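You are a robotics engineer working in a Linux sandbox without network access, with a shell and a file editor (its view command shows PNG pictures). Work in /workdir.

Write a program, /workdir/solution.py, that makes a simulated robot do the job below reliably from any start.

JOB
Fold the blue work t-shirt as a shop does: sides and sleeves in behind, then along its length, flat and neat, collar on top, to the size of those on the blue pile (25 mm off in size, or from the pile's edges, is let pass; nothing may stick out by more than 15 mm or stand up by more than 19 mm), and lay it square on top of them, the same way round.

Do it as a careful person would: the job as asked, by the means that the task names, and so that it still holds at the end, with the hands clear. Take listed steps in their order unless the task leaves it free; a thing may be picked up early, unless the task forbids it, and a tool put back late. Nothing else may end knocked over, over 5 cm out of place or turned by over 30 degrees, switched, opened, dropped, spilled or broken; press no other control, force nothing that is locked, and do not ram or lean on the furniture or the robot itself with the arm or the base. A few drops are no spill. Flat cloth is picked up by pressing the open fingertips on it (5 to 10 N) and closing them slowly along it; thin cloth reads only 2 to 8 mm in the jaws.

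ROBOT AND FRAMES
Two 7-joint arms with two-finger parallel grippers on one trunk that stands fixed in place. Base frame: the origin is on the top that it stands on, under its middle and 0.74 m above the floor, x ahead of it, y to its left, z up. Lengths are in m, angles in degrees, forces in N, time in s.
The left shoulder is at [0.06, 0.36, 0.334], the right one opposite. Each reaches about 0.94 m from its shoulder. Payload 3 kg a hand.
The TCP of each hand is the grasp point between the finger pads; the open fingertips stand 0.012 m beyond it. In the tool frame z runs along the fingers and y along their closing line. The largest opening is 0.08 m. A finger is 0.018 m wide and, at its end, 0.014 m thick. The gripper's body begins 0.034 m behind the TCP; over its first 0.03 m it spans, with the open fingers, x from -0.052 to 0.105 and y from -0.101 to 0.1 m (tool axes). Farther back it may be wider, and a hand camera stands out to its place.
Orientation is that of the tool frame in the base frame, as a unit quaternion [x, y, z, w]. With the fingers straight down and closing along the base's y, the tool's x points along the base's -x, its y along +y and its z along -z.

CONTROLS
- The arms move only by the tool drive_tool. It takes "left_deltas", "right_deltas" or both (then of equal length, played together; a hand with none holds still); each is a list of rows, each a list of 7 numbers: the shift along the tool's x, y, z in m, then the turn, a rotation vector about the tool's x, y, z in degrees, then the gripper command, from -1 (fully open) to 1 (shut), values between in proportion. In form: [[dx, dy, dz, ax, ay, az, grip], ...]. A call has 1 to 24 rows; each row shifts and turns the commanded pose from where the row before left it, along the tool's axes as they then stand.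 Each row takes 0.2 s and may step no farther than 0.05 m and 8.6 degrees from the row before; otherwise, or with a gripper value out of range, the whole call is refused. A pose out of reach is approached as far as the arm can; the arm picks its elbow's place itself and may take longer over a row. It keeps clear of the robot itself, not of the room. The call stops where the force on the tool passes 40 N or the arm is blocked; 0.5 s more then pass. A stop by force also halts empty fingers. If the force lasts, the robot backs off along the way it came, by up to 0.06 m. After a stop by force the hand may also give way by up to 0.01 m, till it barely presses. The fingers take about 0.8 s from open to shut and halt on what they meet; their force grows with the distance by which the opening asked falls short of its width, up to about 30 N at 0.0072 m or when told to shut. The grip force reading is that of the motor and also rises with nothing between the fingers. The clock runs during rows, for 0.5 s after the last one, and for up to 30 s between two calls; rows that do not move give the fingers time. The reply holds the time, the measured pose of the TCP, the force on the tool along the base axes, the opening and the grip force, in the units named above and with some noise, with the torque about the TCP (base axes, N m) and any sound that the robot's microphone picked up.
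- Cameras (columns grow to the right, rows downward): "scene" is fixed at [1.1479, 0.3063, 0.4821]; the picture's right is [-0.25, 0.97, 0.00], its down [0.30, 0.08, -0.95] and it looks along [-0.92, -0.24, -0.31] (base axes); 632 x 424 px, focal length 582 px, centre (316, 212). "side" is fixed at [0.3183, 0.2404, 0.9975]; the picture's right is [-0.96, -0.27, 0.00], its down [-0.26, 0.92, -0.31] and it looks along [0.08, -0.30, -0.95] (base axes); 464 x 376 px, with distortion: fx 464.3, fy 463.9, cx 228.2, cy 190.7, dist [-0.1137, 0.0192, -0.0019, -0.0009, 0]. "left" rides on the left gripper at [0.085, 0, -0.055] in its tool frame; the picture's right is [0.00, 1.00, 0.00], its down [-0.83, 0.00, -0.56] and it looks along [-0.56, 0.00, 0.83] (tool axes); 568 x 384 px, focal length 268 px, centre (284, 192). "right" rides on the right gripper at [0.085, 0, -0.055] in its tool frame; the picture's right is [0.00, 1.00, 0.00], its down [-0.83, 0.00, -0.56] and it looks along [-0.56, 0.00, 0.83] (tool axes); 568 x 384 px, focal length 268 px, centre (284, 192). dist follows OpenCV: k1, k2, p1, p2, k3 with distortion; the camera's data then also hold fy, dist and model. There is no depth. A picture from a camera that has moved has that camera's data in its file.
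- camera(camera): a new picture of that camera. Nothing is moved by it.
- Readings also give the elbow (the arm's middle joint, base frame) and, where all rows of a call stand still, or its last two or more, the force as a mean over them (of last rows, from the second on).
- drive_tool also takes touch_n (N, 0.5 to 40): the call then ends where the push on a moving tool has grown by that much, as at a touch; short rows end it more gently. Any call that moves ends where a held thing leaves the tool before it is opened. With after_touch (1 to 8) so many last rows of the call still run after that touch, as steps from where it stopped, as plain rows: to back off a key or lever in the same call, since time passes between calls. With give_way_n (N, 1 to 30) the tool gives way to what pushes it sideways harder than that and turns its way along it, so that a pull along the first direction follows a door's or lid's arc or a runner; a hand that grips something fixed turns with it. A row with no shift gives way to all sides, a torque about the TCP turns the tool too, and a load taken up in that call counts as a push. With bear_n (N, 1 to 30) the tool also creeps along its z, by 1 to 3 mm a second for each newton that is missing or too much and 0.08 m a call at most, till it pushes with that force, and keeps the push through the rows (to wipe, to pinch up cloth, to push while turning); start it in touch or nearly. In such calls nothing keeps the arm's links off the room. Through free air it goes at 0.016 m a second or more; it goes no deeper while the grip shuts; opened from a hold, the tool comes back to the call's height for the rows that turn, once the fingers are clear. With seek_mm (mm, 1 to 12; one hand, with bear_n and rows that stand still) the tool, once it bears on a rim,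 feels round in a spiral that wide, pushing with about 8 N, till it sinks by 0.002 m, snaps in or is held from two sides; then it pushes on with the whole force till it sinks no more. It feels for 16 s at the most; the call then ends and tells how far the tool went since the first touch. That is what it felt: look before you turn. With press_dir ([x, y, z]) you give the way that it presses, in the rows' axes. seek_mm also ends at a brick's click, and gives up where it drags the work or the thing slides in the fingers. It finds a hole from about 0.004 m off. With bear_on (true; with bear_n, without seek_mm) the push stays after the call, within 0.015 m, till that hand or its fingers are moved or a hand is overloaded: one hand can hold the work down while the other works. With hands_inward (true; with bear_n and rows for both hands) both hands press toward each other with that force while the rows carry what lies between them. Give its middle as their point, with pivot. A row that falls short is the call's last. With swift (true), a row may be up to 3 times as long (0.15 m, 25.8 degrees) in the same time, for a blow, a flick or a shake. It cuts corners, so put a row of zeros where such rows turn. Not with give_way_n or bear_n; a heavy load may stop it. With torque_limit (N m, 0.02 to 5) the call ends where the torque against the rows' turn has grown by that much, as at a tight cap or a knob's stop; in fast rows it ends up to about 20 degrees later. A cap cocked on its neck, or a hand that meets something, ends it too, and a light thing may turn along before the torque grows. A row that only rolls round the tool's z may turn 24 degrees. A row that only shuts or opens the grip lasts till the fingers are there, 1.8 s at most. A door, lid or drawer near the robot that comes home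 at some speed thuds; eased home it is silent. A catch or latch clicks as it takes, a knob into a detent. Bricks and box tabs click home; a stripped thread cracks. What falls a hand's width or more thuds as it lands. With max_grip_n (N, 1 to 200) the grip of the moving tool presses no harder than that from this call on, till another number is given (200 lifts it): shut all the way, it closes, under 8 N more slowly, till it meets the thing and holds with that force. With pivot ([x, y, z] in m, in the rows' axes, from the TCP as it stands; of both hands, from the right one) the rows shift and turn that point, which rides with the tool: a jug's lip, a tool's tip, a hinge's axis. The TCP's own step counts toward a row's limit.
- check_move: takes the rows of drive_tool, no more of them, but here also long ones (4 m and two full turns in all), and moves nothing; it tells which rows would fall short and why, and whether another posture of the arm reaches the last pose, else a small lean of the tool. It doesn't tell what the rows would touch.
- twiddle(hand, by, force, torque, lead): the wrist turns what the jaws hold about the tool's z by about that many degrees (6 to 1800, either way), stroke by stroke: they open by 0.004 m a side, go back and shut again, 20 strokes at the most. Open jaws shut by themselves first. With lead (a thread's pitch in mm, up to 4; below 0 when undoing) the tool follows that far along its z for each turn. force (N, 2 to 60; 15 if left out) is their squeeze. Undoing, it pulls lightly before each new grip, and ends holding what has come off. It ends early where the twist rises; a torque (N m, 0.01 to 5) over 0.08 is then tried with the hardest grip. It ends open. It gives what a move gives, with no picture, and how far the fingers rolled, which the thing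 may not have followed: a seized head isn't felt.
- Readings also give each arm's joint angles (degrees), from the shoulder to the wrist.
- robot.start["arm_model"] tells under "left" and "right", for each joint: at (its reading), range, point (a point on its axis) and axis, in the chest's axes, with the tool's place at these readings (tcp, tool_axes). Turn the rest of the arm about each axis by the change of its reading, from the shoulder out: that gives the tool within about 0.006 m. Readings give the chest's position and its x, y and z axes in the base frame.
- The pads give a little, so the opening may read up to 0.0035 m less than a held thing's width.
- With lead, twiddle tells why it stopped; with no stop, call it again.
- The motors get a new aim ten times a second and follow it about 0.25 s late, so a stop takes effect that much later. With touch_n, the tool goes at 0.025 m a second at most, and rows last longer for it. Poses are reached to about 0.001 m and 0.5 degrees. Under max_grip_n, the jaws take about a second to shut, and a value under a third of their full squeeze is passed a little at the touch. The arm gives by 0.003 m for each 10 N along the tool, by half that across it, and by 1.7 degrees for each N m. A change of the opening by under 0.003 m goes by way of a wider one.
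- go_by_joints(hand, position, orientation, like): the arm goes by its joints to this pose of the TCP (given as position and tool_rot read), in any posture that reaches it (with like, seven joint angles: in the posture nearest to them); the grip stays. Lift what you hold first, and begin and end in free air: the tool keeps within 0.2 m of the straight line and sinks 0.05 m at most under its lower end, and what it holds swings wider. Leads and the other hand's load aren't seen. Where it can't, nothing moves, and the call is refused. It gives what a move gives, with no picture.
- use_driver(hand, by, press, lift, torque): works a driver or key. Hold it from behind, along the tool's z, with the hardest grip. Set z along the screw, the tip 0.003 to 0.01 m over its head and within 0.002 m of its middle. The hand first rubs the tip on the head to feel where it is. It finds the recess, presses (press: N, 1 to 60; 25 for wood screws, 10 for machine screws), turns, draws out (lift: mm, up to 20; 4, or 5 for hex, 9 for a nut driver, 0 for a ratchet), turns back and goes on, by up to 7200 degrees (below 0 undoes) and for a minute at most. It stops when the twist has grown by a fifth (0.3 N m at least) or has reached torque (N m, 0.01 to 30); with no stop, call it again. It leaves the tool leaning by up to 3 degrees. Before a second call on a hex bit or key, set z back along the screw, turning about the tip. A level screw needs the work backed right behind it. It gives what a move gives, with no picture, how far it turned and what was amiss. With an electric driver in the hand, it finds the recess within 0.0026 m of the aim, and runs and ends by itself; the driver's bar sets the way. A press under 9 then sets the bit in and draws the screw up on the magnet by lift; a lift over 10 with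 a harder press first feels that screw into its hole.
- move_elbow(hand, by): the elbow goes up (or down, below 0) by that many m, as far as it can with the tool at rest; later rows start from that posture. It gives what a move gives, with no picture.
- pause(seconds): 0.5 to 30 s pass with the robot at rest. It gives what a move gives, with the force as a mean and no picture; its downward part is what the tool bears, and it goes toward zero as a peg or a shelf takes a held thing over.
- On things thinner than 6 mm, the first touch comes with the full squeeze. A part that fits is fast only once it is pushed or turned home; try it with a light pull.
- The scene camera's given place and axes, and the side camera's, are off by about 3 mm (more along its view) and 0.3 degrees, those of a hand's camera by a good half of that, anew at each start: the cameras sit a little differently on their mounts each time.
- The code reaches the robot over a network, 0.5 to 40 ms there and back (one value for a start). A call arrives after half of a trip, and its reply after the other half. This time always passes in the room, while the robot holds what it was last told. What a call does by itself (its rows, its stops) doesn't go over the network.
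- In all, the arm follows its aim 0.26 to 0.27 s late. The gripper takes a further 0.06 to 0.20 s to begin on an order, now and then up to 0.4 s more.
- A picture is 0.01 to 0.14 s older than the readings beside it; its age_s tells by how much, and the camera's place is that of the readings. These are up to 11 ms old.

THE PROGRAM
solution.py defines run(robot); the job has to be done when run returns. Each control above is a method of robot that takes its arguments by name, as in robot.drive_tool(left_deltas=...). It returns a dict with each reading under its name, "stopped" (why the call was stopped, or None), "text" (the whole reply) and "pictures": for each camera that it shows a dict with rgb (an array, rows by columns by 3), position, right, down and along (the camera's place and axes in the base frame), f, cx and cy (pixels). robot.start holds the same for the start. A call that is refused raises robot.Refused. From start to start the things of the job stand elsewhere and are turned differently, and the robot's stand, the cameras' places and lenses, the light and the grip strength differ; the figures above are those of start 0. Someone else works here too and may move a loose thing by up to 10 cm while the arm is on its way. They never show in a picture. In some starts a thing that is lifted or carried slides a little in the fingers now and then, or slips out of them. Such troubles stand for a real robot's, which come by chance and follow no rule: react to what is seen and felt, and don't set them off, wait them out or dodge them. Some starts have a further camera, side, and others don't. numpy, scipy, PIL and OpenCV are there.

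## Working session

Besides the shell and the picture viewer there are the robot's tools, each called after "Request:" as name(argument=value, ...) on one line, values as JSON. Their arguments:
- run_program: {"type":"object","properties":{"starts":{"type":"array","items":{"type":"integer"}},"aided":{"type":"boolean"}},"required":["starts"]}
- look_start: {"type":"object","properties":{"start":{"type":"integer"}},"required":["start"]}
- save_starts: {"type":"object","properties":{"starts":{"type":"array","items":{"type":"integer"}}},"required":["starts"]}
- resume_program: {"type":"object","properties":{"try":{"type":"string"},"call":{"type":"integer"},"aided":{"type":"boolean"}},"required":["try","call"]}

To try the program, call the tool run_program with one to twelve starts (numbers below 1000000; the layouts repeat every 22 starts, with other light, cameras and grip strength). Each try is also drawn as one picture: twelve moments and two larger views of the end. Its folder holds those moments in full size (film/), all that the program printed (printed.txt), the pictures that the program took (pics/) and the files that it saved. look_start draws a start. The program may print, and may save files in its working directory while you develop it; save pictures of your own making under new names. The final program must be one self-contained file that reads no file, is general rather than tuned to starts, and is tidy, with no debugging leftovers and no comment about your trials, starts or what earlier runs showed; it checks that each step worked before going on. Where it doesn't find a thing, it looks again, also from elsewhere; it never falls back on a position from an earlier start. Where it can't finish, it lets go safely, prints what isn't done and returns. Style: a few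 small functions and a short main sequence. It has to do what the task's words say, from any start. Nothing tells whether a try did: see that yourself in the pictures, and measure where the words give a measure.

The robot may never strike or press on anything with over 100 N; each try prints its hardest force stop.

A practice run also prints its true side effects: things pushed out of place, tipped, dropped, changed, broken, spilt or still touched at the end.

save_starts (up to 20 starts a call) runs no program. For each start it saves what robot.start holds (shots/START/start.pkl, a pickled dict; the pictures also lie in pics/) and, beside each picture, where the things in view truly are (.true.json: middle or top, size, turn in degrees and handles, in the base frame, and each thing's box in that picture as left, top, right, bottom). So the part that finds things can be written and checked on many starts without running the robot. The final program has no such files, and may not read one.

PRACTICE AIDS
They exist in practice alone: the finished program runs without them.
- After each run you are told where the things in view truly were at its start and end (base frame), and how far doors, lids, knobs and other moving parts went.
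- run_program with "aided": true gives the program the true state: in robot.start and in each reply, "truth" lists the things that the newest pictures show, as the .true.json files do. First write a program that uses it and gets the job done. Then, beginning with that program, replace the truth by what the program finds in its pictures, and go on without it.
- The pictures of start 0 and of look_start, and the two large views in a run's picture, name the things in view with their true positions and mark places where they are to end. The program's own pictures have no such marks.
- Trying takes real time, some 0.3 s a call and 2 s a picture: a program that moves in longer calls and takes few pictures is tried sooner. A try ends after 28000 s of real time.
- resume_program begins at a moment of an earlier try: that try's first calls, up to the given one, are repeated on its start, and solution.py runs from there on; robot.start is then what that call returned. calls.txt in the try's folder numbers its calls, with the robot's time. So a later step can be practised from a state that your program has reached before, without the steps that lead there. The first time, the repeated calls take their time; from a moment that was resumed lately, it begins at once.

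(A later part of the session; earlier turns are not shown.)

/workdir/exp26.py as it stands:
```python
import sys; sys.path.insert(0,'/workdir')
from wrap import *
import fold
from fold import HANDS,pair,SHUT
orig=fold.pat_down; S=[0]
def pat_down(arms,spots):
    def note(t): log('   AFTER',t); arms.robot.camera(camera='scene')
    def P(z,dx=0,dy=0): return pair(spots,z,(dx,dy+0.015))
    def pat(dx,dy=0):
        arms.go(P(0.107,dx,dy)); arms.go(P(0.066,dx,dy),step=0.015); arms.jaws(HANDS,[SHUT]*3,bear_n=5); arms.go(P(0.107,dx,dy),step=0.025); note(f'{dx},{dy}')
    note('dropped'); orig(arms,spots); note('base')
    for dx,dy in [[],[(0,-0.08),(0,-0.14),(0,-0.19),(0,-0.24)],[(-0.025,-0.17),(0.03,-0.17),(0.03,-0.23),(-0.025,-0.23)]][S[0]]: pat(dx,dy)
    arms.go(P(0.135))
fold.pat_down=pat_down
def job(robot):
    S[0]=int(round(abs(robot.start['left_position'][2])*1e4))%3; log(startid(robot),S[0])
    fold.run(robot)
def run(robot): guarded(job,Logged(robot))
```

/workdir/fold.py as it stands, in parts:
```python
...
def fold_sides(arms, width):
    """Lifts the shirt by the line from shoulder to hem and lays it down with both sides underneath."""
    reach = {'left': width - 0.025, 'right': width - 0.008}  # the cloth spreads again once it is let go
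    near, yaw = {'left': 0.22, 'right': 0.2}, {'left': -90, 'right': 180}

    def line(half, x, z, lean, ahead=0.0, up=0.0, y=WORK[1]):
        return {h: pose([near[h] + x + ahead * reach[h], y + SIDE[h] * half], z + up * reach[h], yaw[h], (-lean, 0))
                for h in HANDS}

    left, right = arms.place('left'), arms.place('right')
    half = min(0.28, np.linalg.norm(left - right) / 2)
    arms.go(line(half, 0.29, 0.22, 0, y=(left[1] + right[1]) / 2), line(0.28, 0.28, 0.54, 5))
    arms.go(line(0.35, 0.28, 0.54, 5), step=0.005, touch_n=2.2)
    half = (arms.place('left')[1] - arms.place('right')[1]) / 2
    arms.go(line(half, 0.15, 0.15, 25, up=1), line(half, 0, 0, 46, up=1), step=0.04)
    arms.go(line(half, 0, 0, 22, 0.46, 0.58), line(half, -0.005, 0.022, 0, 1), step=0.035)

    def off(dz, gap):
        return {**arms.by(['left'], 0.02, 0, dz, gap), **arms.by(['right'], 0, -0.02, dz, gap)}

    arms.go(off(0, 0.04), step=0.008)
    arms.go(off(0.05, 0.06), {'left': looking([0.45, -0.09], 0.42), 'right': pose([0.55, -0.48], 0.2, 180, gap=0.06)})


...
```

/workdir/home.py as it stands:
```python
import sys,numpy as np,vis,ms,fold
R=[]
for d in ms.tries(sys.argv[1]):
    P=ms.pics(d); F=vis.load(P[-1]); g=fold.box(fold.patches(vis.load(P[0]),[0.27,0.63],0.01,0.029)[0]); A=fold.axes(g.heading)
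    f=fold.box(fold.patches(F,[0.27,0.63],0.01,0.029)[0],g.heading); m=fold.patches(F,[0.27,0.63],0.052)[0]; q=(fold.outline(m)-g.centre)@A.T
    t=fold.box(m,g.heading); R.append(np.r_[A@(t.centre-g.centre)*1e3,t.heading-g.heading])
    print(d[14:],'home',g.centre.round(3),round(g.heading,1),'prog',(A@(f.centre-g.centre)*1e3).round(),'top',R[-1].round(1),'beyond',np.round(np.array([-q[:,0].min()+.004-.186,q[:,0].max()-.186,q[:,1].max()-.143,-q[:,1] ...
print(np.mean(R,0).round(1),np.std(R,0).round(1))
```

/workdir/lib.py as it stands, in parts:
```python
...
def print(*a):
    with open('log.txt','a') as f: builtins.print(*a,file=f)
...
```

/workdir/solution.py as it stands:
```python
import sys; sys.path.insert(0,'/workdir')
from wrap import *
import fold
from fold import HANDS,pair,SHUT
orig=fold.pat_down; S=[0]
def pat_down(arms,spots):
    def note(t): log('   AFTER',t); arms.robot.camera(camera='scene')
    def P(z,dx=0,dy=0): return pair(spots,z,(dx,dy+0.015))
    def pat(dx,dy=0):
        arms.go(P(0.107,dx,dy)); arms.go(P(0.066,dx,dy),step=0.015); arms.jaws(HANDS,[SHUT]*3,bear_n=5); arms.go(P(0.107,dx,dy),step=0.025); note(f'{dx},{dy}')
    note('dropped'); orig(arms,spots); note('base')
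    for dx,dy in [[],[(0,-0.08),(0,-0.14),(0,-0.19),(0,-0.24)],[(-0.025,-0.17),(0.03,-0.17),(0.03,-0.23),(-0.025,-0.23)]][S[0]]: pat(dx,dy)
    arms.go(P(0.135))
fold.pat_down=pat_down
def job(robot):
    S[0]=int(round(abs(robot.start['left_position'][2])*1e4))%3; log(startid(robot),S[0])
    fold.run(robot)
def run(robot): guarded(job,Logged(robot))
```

View /workdir/pics/s1.png

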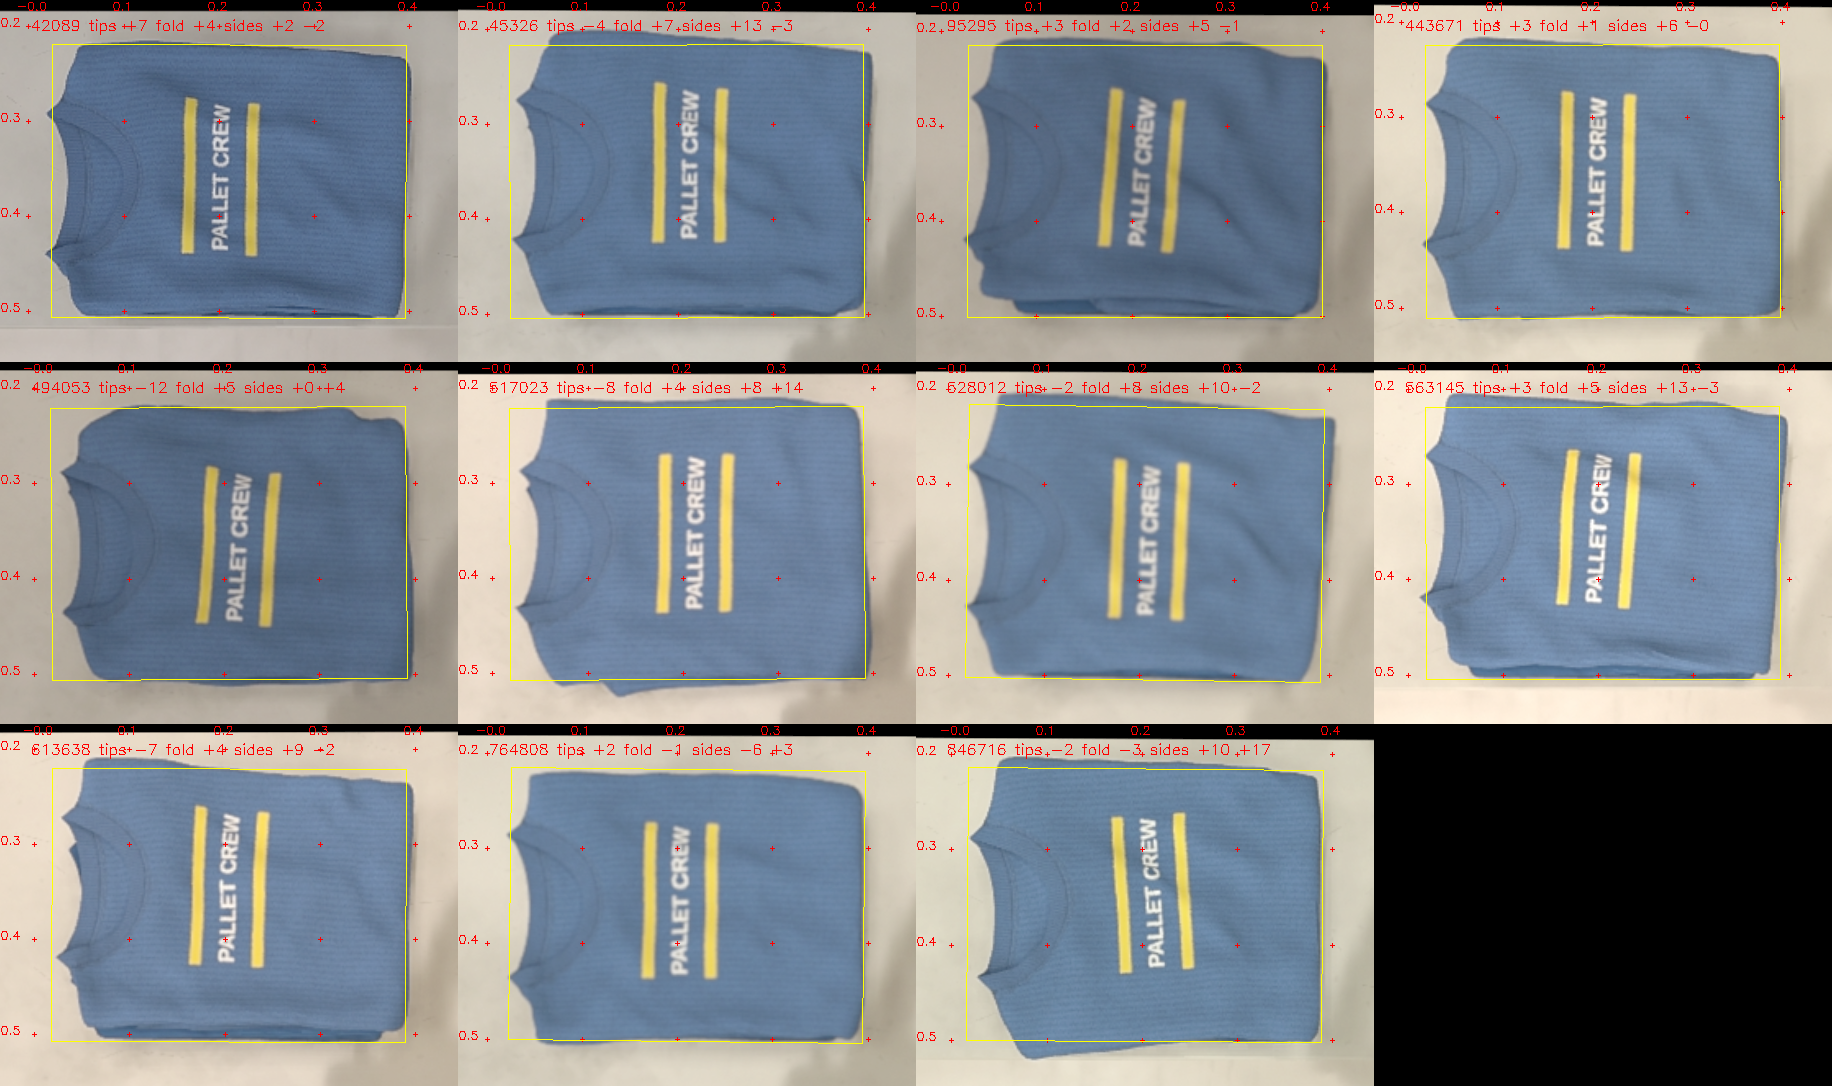

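View /workdir/pics/s5.png

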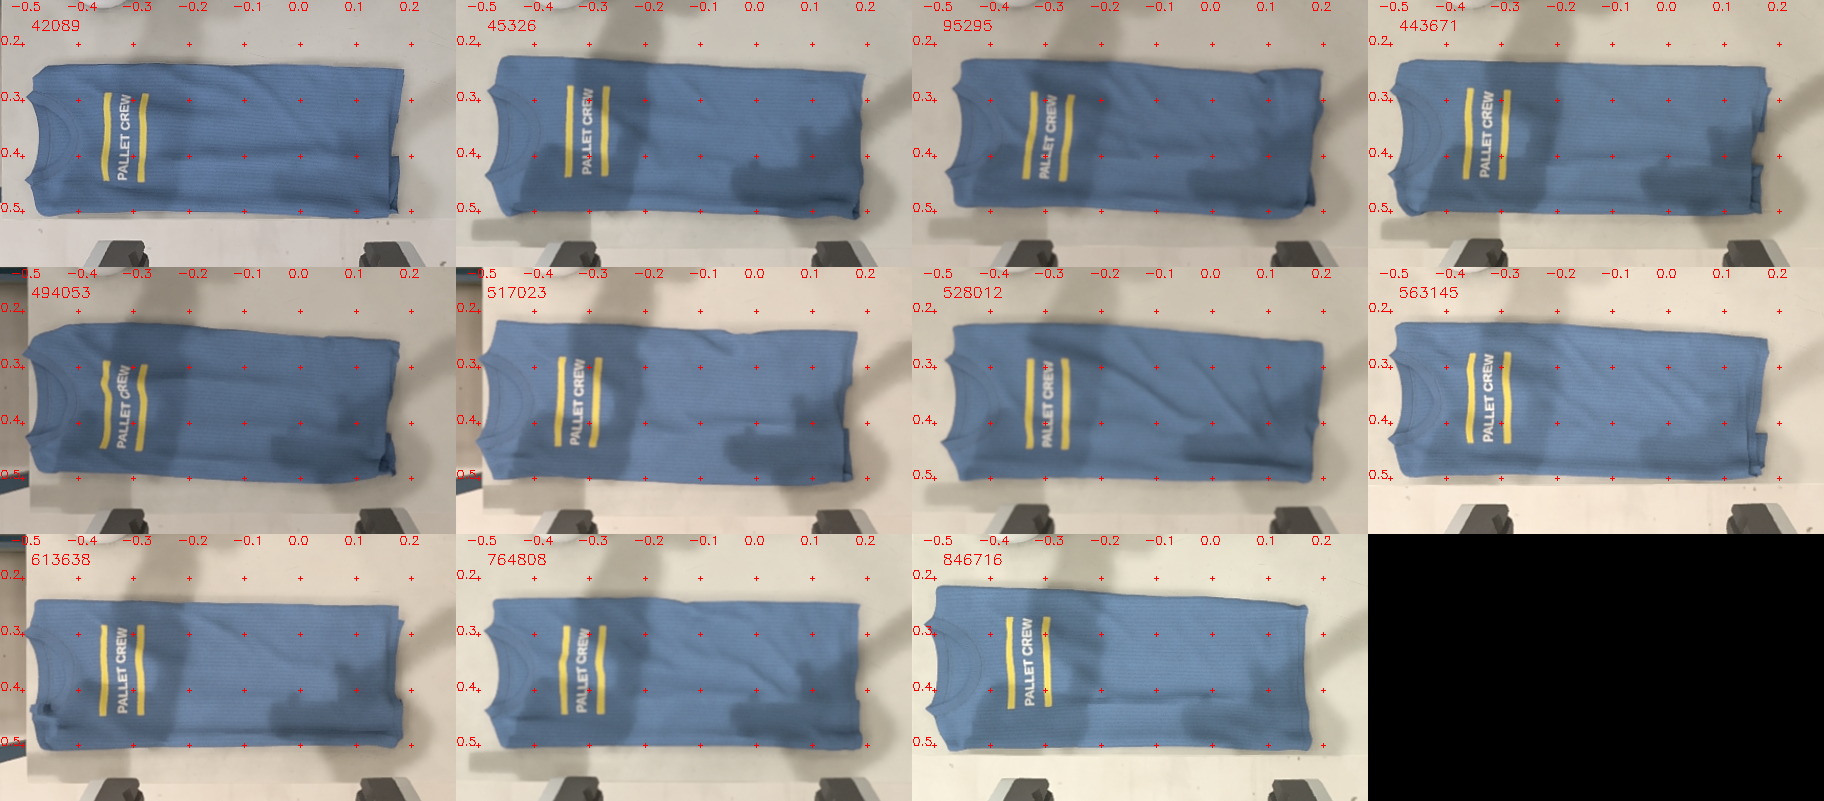

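```bash
cd /workdir && sed -i "s/reach = {'left': width - 0.025, 'right': width - 0.008}/reach = {'left': width - 0.027, 'right': width - 0.012}/" fold.py && grep -n "reach = {" fold.py && cp exp26.py solution.py && timeout 500 python kmock.py 0 | grep -v "^\[" | head -50; rm -rf runs/999_*; cp fold.py solution.py; cp fold.py fold_035.py; awk 'length>120' solution.py; python - <<'E'
import random,glob,re
used={int(re.findall(r'\d+',d)[1]) for d in glob.glob('/workdir/runs/*_start*')}
random.seed()
out=[]
for l in (2,4,8,11,15,21,18,3,7,10,16,1):
    while True:
        n=random.randrange(1000,1000000)
        if n%22==l and n not in used: out.append(n); break
print(out)
E
```

```text
532:    reach = {'left': width - 0.027, 'right': width - 0.012}  # the cloth spreads again once it is let go
0 0
  pic 0 left __init__:367
    box [0.28 0.63] 3.006 0.351 0.277
  pic 1 right slide_out:460
    ! ?? {'limr': '0.017 q4 row9'} 
    ! ?? {'limr': '0.010 q4 row1'} 
  pic 2 right slide_out:460
  pic 3 left take_hem:521
    ! ?? {'limr': '0.008 q7 row12'} 
    ! ?? {'limr': '0.000 q7 row4'} 
    ! ?? {'limr': '0.000 q7 row0'} 
  pic 4 left fold_length:570
    box [ 0.365 -0.15 ] 90.0 0.672 0.278
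  pic 5 left see_packet:586
    box [ 0.365 -0.205] 90.0 0.378 0.282
  pic 6 left fetch:422
    box [0.28 0.63] 3.006 0.351 0.277
    GOAL 90 [0.186 0.8  ] 55
  pic 7 left push:416
    box [0.186 0.8  ] 54.986 0.351 0.277
    GOAL -90 [0.375 0.743] 90
  pic 8 left push:416
    box [0.375 0.743] 89.806 0.351 0.275
    GOAL 180 [0.365 0.21 ] 87
  pic 9 left push:416
    box [0.365 0.21 ] 86.908 0.352 0.277
  pic 10 left see_packet:586
    box [ 0.365 -0.205] 90.0 0.378 0.282
   AFTER dropped
  pic 11 scene lay_on_pile:621
   AFTER base
  pic 12 scene lay_on_pile:621
  pic 13 left check_stack:632
  pic 14 left check_stack:632
  pic 15 left put_back:438
    box [0.365 0.21 ] 86.908 0.352 0.277
    GOAL 0 [0.39  0.736] 90
  pic 16 left push:416
    box [0.39  0.735] 90.0 0.35 0.276
    GOAL 90 [0.186 0.8  ] 55
  pic 17 left push:416
    box [0.186 0.8  ] 54.986 0.351 0.277
    GOAL -90 [0.293 0.631] 3.8
  pic 18 left push:416
    box [0.293 0.631] 3.808 0.351 0.277

[30340, 381242, 639680, 839245, 483927, 143395, 901688, 702221, 628129, 24034, 196894, 223983]
```

Request:
run_program(starts=[30340,381242,639680,839245,483927,143395,901688,702221,628129,24034,196894,223983])

```text
start 30340: the program ran to its end; ended at 299 s after 129 calls; force stops 0; side effects: none; picture: runs/035_start30340/film.png
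truly, at the start (base frame, m): blue work t-shirt middle [0.349, 0.15, 0.016], its own corners (two of the hem, then the upper outer ends) [[0.364, -0.114, 0.002], [0.367, 0.339, 0.002], [0.408, 0.335, 0.029], [0.237, -0.018, 0.001]], the middle of its top edge [0.166, 0.258, 0.002], 45% lying open; folded work t-shirt middle [0.201, 0.612, 0.029], turned 91.0 degrees; folded work t-shirt middle [0.183, 0.607, 0.009], turned 88.0 degrees
truly, at the end (base frame, m): blue work t-shirt middle [0.216, 0.619, 0.051], its own corners (two of the hem, then the upper outer ends) [[0.106, 0.598, 0.044], [0.111, 0.671, 0.044], [0.159, 0.573, 0.055], [0.117, 0.688, 0.063]], the middle of its top edge [0.014, 0.614, 0.041], 30% lying open

start 381242: the program ran to its end; ended at 302 s after 127 calls; force stops 0; side effects: none; picture: runs/035_start381242/film.png
truly, at the start (base frame, m): blue work t-shirt middle [0.348, 0.133, 0.016], its own corners (two of the hem, then the upper outer ends) [[0.319, -0.129, 0.002], [0.399, 0.317, 0.002], [0.438, 0.306, 0.029], [0.209, -0.014, 0.001]], the middle of its top edge [0.187, 0.271, 0.002], 45% lying open; folded work t-shirt middle [0.314, 0.7, 0.029], turned 82.0 degrees; folded work t-shirt middle [0.298, 0.701, 0.009], turned 79.0 degrees
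truly, at the end (base frame, m): blue work t-shirt middle [0.322, 0.705, 0.052], its own corners (two of the hem, then the upper outer ends) [[0.207, 0.717, 0.043], [0.253, 0.733, 0.045], [0.263, 0.695, 0.052], [0.253, 0.76, 0.056]], the middle of its top edge [0.136, 0.728, 0.041], 30% lying open

start 639680: the program ran to its end; ended at 291 s after 127 calls; force stops 0; side effects: none; picture: runs/035_start639680/film.png
truly, at the start (base frame, m): blue work t-shirt middle [0.357, 0.101, 0.016], its own corners (two of the hem, then the upper outer ends) [[0.377, -0.162, 0.002], [0.372, 0.29, 0.002], [0.412, 0.287, 0.029], [0.248, -0.069, 0.001]], the middle of its top edge [0.172, 0.206, 0.002], 45% lying open; folded work t-shirt middle [0.289, 0.683, 0.029], turned 87.0 degrees; folded work t-shirt middle [0.273, 0.684, 0.009], turned 84.0 degrees
truly, at the end (base frame, m): blue work t-shirt middle [0.303, 0.68, 0.051], its own corners (two of the hem, then the upper outer ends) [[0.193, 0.649, 0.048], [0.189, 0.757, 0.045], [0.231, 0.613, 0.063], [0.217, 0.755, 0.058]], the middle of its top edge [0.114, 0.697, 0.041], 28% lying open

start 839245: the program ran to its end; ended at 294 s after 129 calls; force stops 0; side effects: none; picture: runs/035_start839245/film.png
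truly, at the start (base frame, m): blue work t-shirt middle [0.338, 0.137, 0.016], its own corners (two of the hem, then the upper outer ends) [[0.342, -0.127, 0.002], [0.364, 0.325, 0.002], [0.405, 0.319, 0.029], [0.219, -0.027, 0.001]], the middle of its top edge [0.16, 0.253, 0.002], 45% lying open; folded work t-shirt middle [0.202, 0.625, 0.029], turned 92.0 degrees; folded work t-shirt middle [0.185, 0.619, 0.009], turned 89.0 degrees
truly, at the end (base frame, m): blue work t-shirt middle [0.218, 0.629, 0.051], its own corners (two of the hem, then the upper outer ends) [[0.105, 0.617, 0.049], [0.08, 0.711, 0.046], [0.153, 0.571, 0.054], [0.121, 0.694, 0.055]], the middle of its top edge [0.034, 0.621, 0.041], 29% lying open

start 483927: the program ran to its end; ended at 299 s after 129 calls; force stops 0; side effects: none; picture: runs/035_start483927/film.png
truly, at the start (base frame, m): blue work t-shirt middle [0.366, 0.063, 0.016], its own corners (two of the hem, then the upper outer ends) [[0.366, -0.201, 0.002], [0.395, 0.251, 0.002], [0.435, 0.244, 0.029], [0.244, -0.098, 0.001]], the middle of its top edge [0.19, 0.182, 0.002], 45% lying open; folded work t-shirt middle [0.226, 0.6, 0.029], turned 83.0 degrees; folded work t-shirt middle [0.21, 0.602, 0.009], turned 81.0 degrees
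truly, at the end (base frame, m): blue work t-shirt middle [0.242, 0.601, 0.049], its own corners (two of the hem, then the upper outer ends) [[0.127, 0.548, 0.047], [0.116, 0.631, 0.049], [0.166, 0.571, 0.053], [0.157, 0.661, 0.053]], the middle of its top edge [0.052, 0.601, 0.041], 31% lying open

start 143395: the program ran to its end; ended at 296 s after 127 calls; force stops 0; side effects: none; picture: runs/035_start143395/film.png
truly, at the start (base frame, m): blue work t-shirt middle [0.377, 0.165, 0.016], its own corners (two of the hem, then the upper outer ends) [[0.432, -0.094, 0.002], [0.367, 0.354, 0.002], [0.407, 0.356, 0.029], [0.292, -0.019, 0.001]], the middle of its top edge [0.18, 0.244, 0.002], 45% lying open; folded work t-shirt middle [0.287, 0.659, 0.029], turned 83.0 degrees; folded work t-shirt middle [0.271, 0.661, 0.009], turned 80.0 degrees
truly, at the end (base frame, m): blue work t-shirt middle [0.298, 0.66, 0.05], its own corners (two of the hem, then the upper outer ends) [[0.183, 0.631, 0.041], [0.19, 0.694, 0.049], [0.221, 0.627, 0.051], [0.232, 0.746, 0.061]], the middle of its top edge [0.104, 0.699, 0.041], 30% lying open

start 901688: the program ran to its end; ended at 295 s after 129 calls; force stops 0; side effects: none; picture: runs/035_start901688/film.png
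truly, at the start (base frame, m): blue work t-shirt middle [0.363, 0.077, 0.016], its own corners (two of the hem, then the upper outer ends) [[0.437, -0.176, 0.002], [0.339, 0.266, 0.002], [0.38, 0.271, 0.029], [0.291, -0.112, 0.001]], the middle of its top edge [0.161, 0.142, 0.002], 45% lying open; folded work t-shirt middle [0.258, 0.614, 0.029], turned 101.0 degrees; folded work t-shirt middle [0.245, 0.6, 0.009], turned 99.0 degrees
truly, at the end (base frame, m): blue work t-shirt middle [0.278, 0.622, 0.05], its own corners (two of the hem, then the upper outer ends) [[0.162, 0.589, 0.044], [0.159, 0.649, 0.044], [0.218, 0.541, 0.058], [0.182, 0.68, 0.065]], the middle of its top edge [0.094, 0.597, 0.041], 28% lying open

start 702221: the program ran to its end; ended at 293 s after 129 calls; force stops 0; side effects: none; picture: runs/035_start702221/film.png
truly, at the start (base frame, m): blue work t-shirt middle [0.351, 0.114, 0.016], its own corners (two of the hem, then the upper outer ends) [[0.356, -0.15, 0.002], [0.377, 0.302, 0.002], [0.417, 0.297, 0.029], [0.232, -0.05, 0.001]], the middle of its top edge [0.172, 0.229, 0.002], 45% lying open; folded work t-shirt middle [0.234, 0.637, 0.029], turned 100.0 degrees; folded work t-shirt middle [0.22, 0.622, 0.009], turned 98.0 degrees
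truly, at the end (base frame, m): blue work t-shirt middle [0.247, 0.636, 0.05], its own corners (two of the hem, then the upper outer ends) [[0.141, 0.579, 0.041], [0.121, 0.66, 0.046], [0.184, 0.563, 0.058], [0.153, 0.678, 0.058]], the middle of its top edge [0.059, 0.61, 0.041], 30% lying open

start 628129: the program ran to its end; ended at 296 s after 129 calls; force stops 0; side effects: none; picture: runs/035_start628129/film.png
truly, at the start (base frame, m): blue work t-shirt middle [0.356, 0.062, 0.016], its own corners (two of the hem, then the upper outer ends) [[0.352, -0.202, 0.002], [0.388, 0.25, 0.002], [0.428, 0.242, 0.029], [0.231, -0.097, 0.001]], the middle of its top edge [0.182, 0.184, 0.002], 45% lying open; folded work t-shirt middle [0.258, 0.623, 0.029], turned 105.0 degrees; folded work t-shirt middle [0.246, 0.613, 0.009], turned 102.0 degrees
truly, at the end (base frame, m): blue work t-shirt middle [0.28, 0.626, 0.05], its own corners (two of the hem, then the upper outer ends) [[0.18, 0.604, 0.05], [0.138, 0.648, 0.045], [0.238, 0.568, 0.048], [0.162, 0.662, 0.061]], the middle of its top edge [0.096, 0.588, 0.041], 29% lying open

start 24034: the program ran to its end; ended at 301 s after 127 calls; force stops 0; side effects: none; picture: runs/035_start24034/film.png
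truly, at the start (base frame, m): blue work t-shirt middle [0.36, 0.021, 0.016], its own corners (two of the hem, then the upper outer ends) [[0.341, -0.243, 0.002], [0.402, 0.206, 0.002], [0.442, 0.196, 0.029], [0.226, -0.132, 0.001]], the middle of its top edge [0.192, 0.151, 0.002], 45% lying open; folded work t-shirt middle [0.257, 0.619, 0.029], turned 89.0 degrees
truly, at the end (base frame, m): blue work t-shirt middle [0.273, 0.623, 0.051], its own corners (two of the hem, then the upper outer ends) [[0.171, 0.605, 0.049], [0.157, 0.708, 0.046], [0.226, 0.598, 0.06], [0.167, 0.7, 0.059]], the middle of its top edge [0.077, 0.627, 0.041], 29% lying open

start 196894: the program ran to its end; ended at 295 s after 127 calls; force stops 0; side effects: none; picture: runs/035_start196894/film.png
truly, at the start (base frame, m): blue work t-shirt middle [0.346, 0.065, 0.016], its own corners (two of the hem, then the upper outer ends) [[0.407, -0.192, 0.002], [0.331, 0.254, 0.002], [0.372, 0.257, 0.029], [0.265, -0.12, 0.001]], the middle of its top edge [0.147, 0.14, 0.002], 45% lying open; folded work t-shirt middle [0.317, 0.623, 0.029], turned 81.0 degrees; folded work t-shirt middle [0.301, 0.622, 0.009], turned 79.0 degrees
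truly, at the end (base frame, m): blue work t-shirt middle [0.329, 0.618, 0.05], its own corners (two of the hem, then the upper outer ends) [[0.198, 0.61, 0.043], [0.217, 0.687, 0.046], [0.254, 0.566, 0.052], [0.258, 0.689, 0.063]], the middle of its top edge [0.147, 0.661, 0.041], 29% lying open

start 223983: the program ran to its end; ended at 292 s after 125 calls; force stops 0; side effects: none; picture: runs/035_start223983/film.png
truly, at the start (base frame, m): blue work t-shirt middle [0.343, 0.13, 0.016], its own corners (two of the hem, then the upper outer ends) [[0.287, -0.128, 0.002], [0.412, 0.307, 0.002], [0.45, 0.292, 0.029], [0.19, -0.001, 0.001]], the middle of its top edge [0.197, 0.284, 0.002], 45% lying open; folded work t-shirt middle [0.267, 0.69, 0.029], turned 104.0 degrees; folded work t-shirt middle [0.255, 0.679, 0.009], turned 101.0 degrees
truly, at the end (base frame, m): blue work t-shirt middle [0.285, 0.691, 0.05], its own corners (two of the hem, then the upper outer ends) [[0.184, 0.612, 0.043], [0.18, 0.679, 0.047], [0.211, 0.607, 0.057], [0.192, 0.746, 0.061]], the middle of its top edge [0.102, 0.639, 0.041], 29% lying open
```

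```bash
cd /workdir && cmp fold.py solution.py && for d in runs/035_*; do echo -n "$d: "; cat $d/printed.txt; echo; done; python judge.py 35; python home.py 35
```

```text
runs/035_start143395: 
runs/035_start196894: 
runs/035_start223983: 
runs/035_start24034: 
runs/035_start30340: 
runs/035_start381242: 
runs/035_start483927: 
runs/035_start628129: 
runs/035_start639680: 
runs/035_start702221: 
runs/035_start839245: 
runs/035_start901688: 
24034 packet 379x282 out 3 | beyond slab tips/fold/sides [ 8  4 10 -2] size 384x294 | top med 68 max 80 | pile off 12 mm -2.1
30340 packet 379x277 out 5 | beyond slab tips/fold/sides [ 9  4 -7  5] size 384x283 | top med 57 max 70 | pile off 15 mm +0.4
143395 packet 385x276 out 4 | beyond slab tips/fold/sides [ 5  4  6 -1] size 380x291 | top med 62 max 70 | pile off 16 mm -1.1
196894 packet 377x277 out 3 | beyond slab tips/fold/sides [ 3 -4  3 -1] size 371x289 | top med 60 max 70 | pile off 12 mm -0.2
223983 packet 375x275 out 2 | beyond slab tips/fold/sides [ 8 -3 -3  1] size 377x284 | top med 60 max 68 | pile off 7 mm +0.7
381242 packet 370x286 out 10 | beyond slab tips/fold/sides [-7 -1 -3  8] size 363x291 | top med 58 max 66 | pile off 15 mm -2.2
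483927 packet 376x296 out 5 | beyond slab tips/fold/sides [ 5 12  6 24] size 389x317 | top med 64 max 76 | pile off 10 mm +4.4
628129 packet 375x277 out 2 | beyond slab tips/fold/sides [-4 10 -2  4] size 377x288 | top med 66 max 74 | pile off 5 mm -0.2
639680 packet 371x270 out 6 | beyond slab tips/fold/sides [-4  2  1 -4] size 370x283 | top med 62 max 76 | pile off 10 mm +0.1
702221 packet 373x278 out 3 | beyond slab tips/fold/sides [ 3  2 -5  2] size 378x283 | top med 58 max 69 | pile off 12 mm -0.1
839245 packet 369x282 out 5 | beyond slab tips/fold/sides [-3  2  8  0] size 371x294 | top med 64 max 78 | pile off 9 mm -1.4
901688 packet 375x269 out 3 | beyond slab tips/fold/sides [ 1  3  4 -3] size 376x287 | top med 58 max 70 | pile off 5 mm -2.9
24034 home [0.259 0.621] -1.1 prog [-12.   2.] top [-6.5  1.8 -2.1] beyond [15. -1.  2.  2.]
30340 home [0.203 0.615] 0.7 prog [-15.   5.] top [-9.7  5.4  0.3] beyond [18. -6.  5. -6.]
143395 home [0.289 0.66 ] -7.6 prog [-15.   3.] top [-10.4   3.2  -1. ] beyond [18. -9.  4. -6.]
196894 home [0.318 0.621] -10.1 prog [-12.  -3.] top [-6.6 -2.2 -0.2] beyond [  7. -10.  -4.   1.]
223983 home [0.271 0.69 ] 14.4 prog [-6. -2.] top [-1.7 -2.8  0.5] beyond [ 2. -6. -6. -2.]
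381242 home [0.317 0.702] -9.4 prog [-15.  -3.] top [-10.1  -2.   -2.3] beyond [ 10. -13.  -3.   8.]
483927 home [0.23  0.599] -7.1 prog [-9.  4.] top [-4.3  5.   4.5] beyond [14.  6. 17. 12.]
628129 home [0.261 0.626] 15.1 prog [-5. -2.] top [-0.1 -3.  -0.1] beyond [ 5.  1. -6. -1.]
639680 home [0.294 0.683] -3.5 prog [-10.  -1.] top [-4.6 -0.   0.4] beyond [ 5. -9. -8. -6.]
702221 home [0.235 0.639] 10.5 prog [-12.  -1.] top [-7.1 -1.8 -0.1] beyond [11. -7. -3.  0.]
839245 home [0.206 0.625] 1.9 prog [-8.  3.] top [-2.9  3.4 -1.4] beyond [ 4. -7.  8. -6.]
901688 home [0.26  0.613] 12.1 prog [-1.  4.] top [ 2.9  3.6 -2.9] beyond [ 3.  7.  6. -4.]
[-5.1  0.9 -0.4] [4.  3.1 1.8]
```

View /workdir/pics/s1.png

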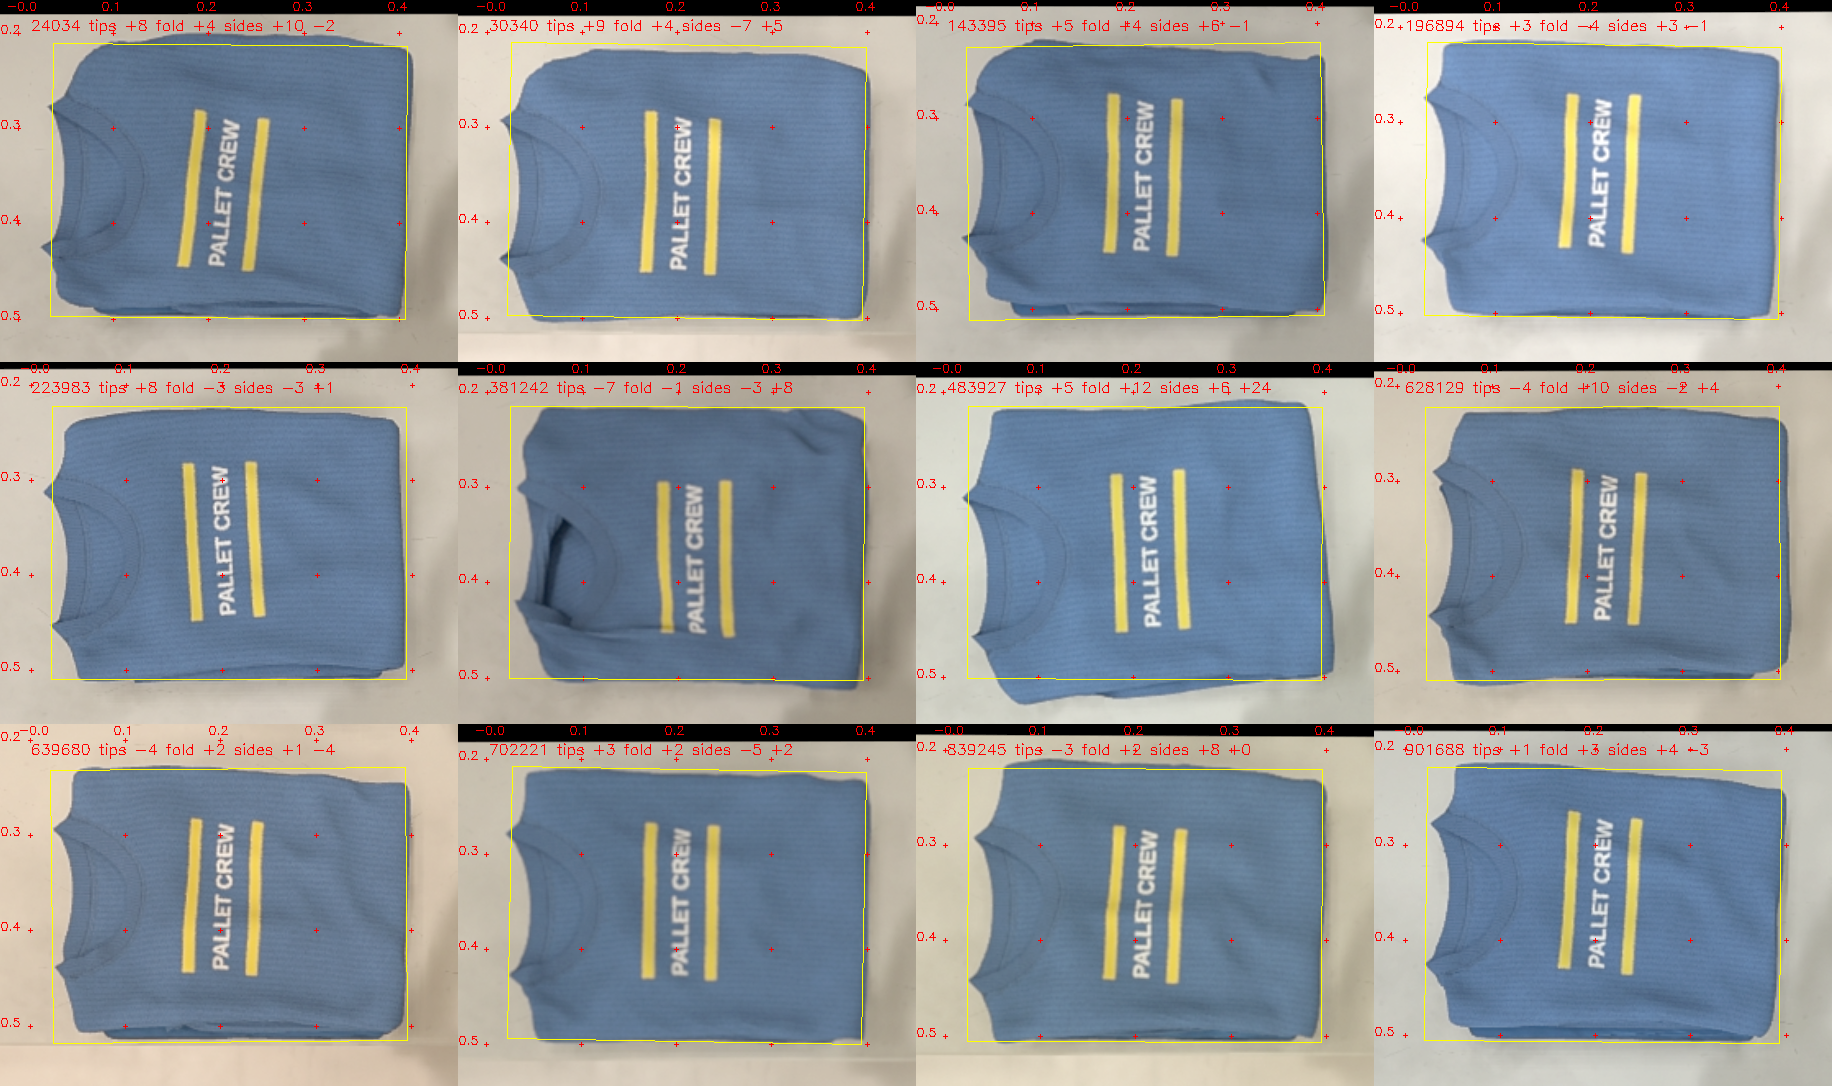

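View /workdir/pics/s5.png

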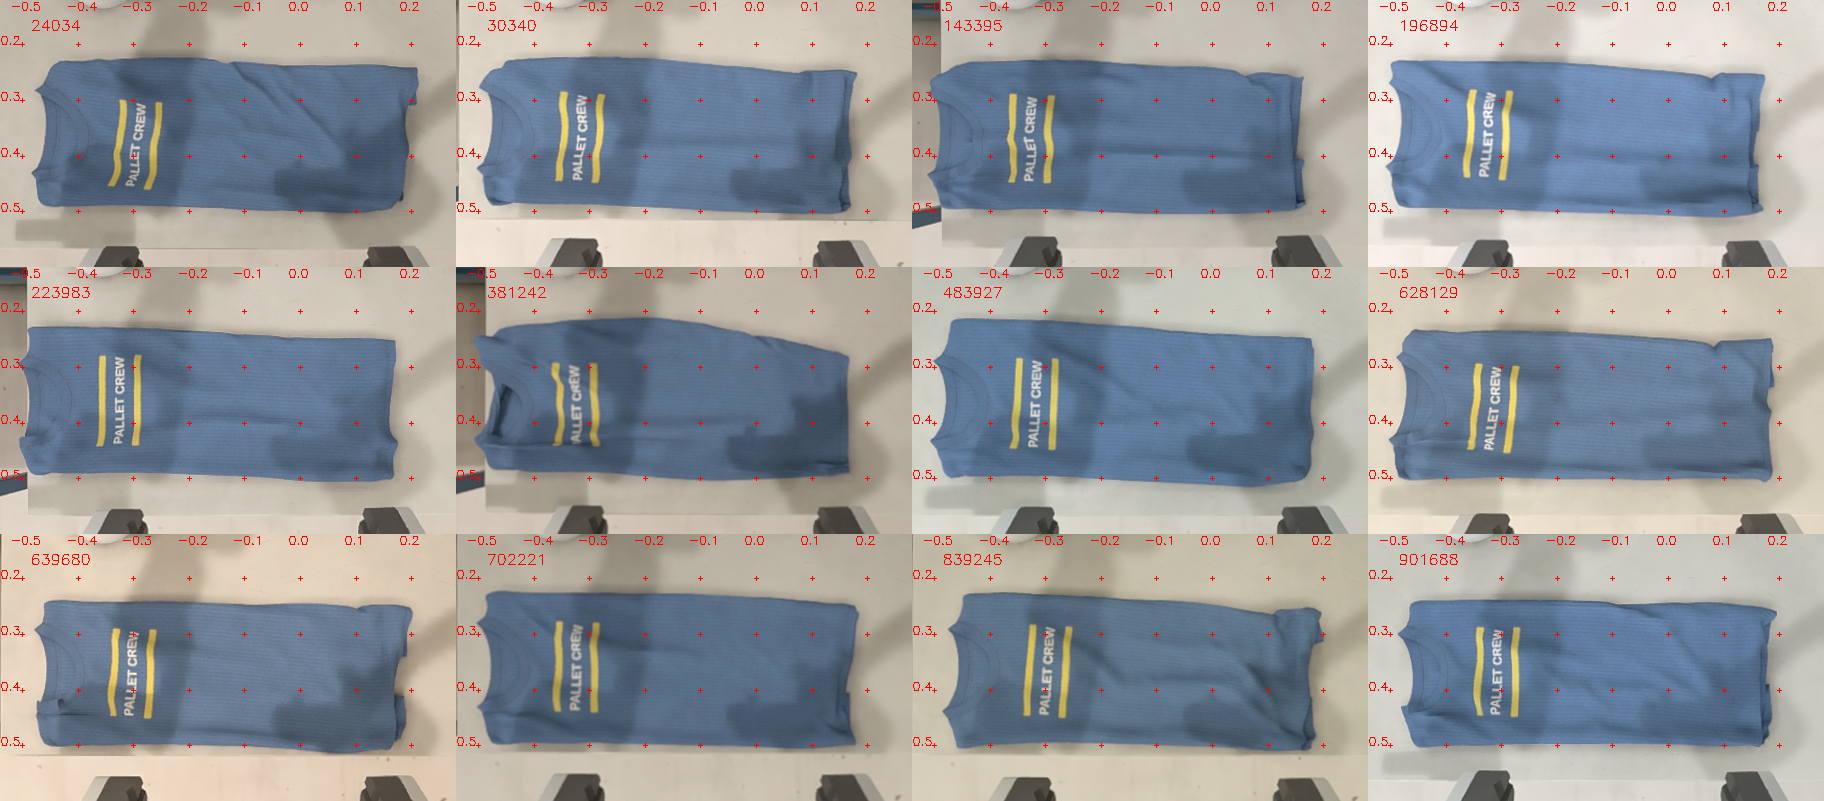

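View /workdir/pics/s2.png

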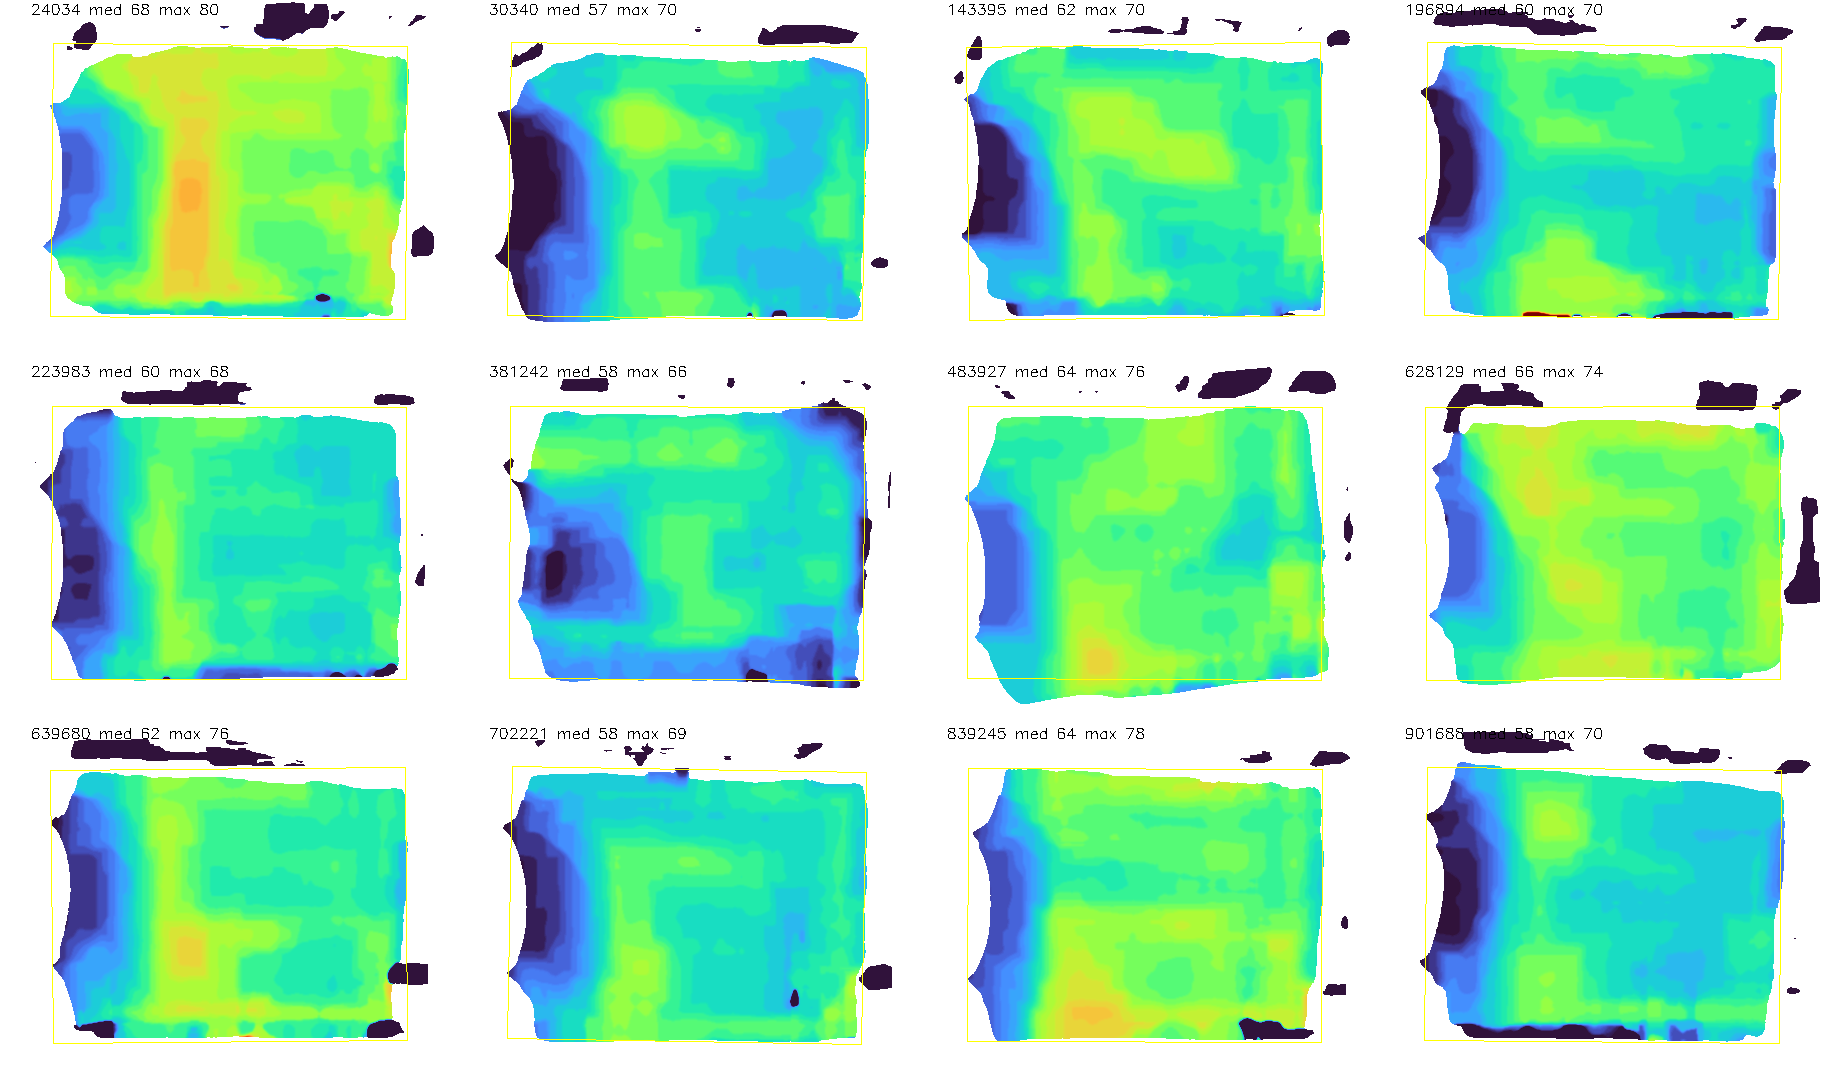

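```bash
cd /workdir && python ms.py 35:483927,381242 3,4,5,6,7,13 6 400 && cp pics/s.png pics/t1.png; cat runs/035_start381242/calls.txt | head -60 | cut -c1-160
```

```text
1 2.1 s go_by_joints
2 2.1 s camera
3 4.5 s go_by_joints
4 6.2 s go_by_joints
5 6.2 s camera
6 9.3 s drive_tool
7 10.6 s drive_tool
8 12.2 s drive_tool
9 14.3 s drive_tool
10 17.1 s drive_tool
11 17.1 s camera
12 20.8 s go_by_joints
13 23.5 s drive_tool
14 23.5 s camera
15 23.6 s camera
16 24.7 s drive_tool
17 25.9 s drive_tool
18 29.0 s drive_tool
19 34.2 s drive_tool
20 35.1 s drive_tool
21 38.3 s drive_tool
22 39.6 s drive_tool
23 42.7 s drive_tool
24 42.8 s camera
25 46.1 s drive_tool
26 47.3 s drive_tool
27 53.4 s drive_tool
28 56.8 s drive_tool
29 59.4 s drive_tool
30 62.3 s drive_tool
31 65.3 s drive_tool
32 66.8 s drive_tool
33 70.3 s drive_tool
34 70.3 s camera
35 74.9 s go_by_joints
36 77.8 s drive_tool
37 79.0 s drive_tool
38 85.1 s drive_tool
39 87.5 s drive_tool
40 90.6 s drive_tool
41 91.9 s drive_tool
42 93.5 s drive_tool
43 96.6 s drive_tool
44 100.8 s go_by_joints
45 100.8 s camera
46 103.6 s go_by_joints
47 103.6 s camera
48 106.8 s go_by_joints
49 106.8 s camera
50 108.5 s drive_tool
51 113.3 s drive_tool
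52 118.0 s drive_tool
53 122.6 s drive_tool
54 124.1 s drive_tool
55 126.2 s go_by_joints
56 126.3 s camera
57 129.2 s go_by_joints
58 130.9 s drive_tool
59 135.7 s drive_tool
60 140.4 s drive_tool
```

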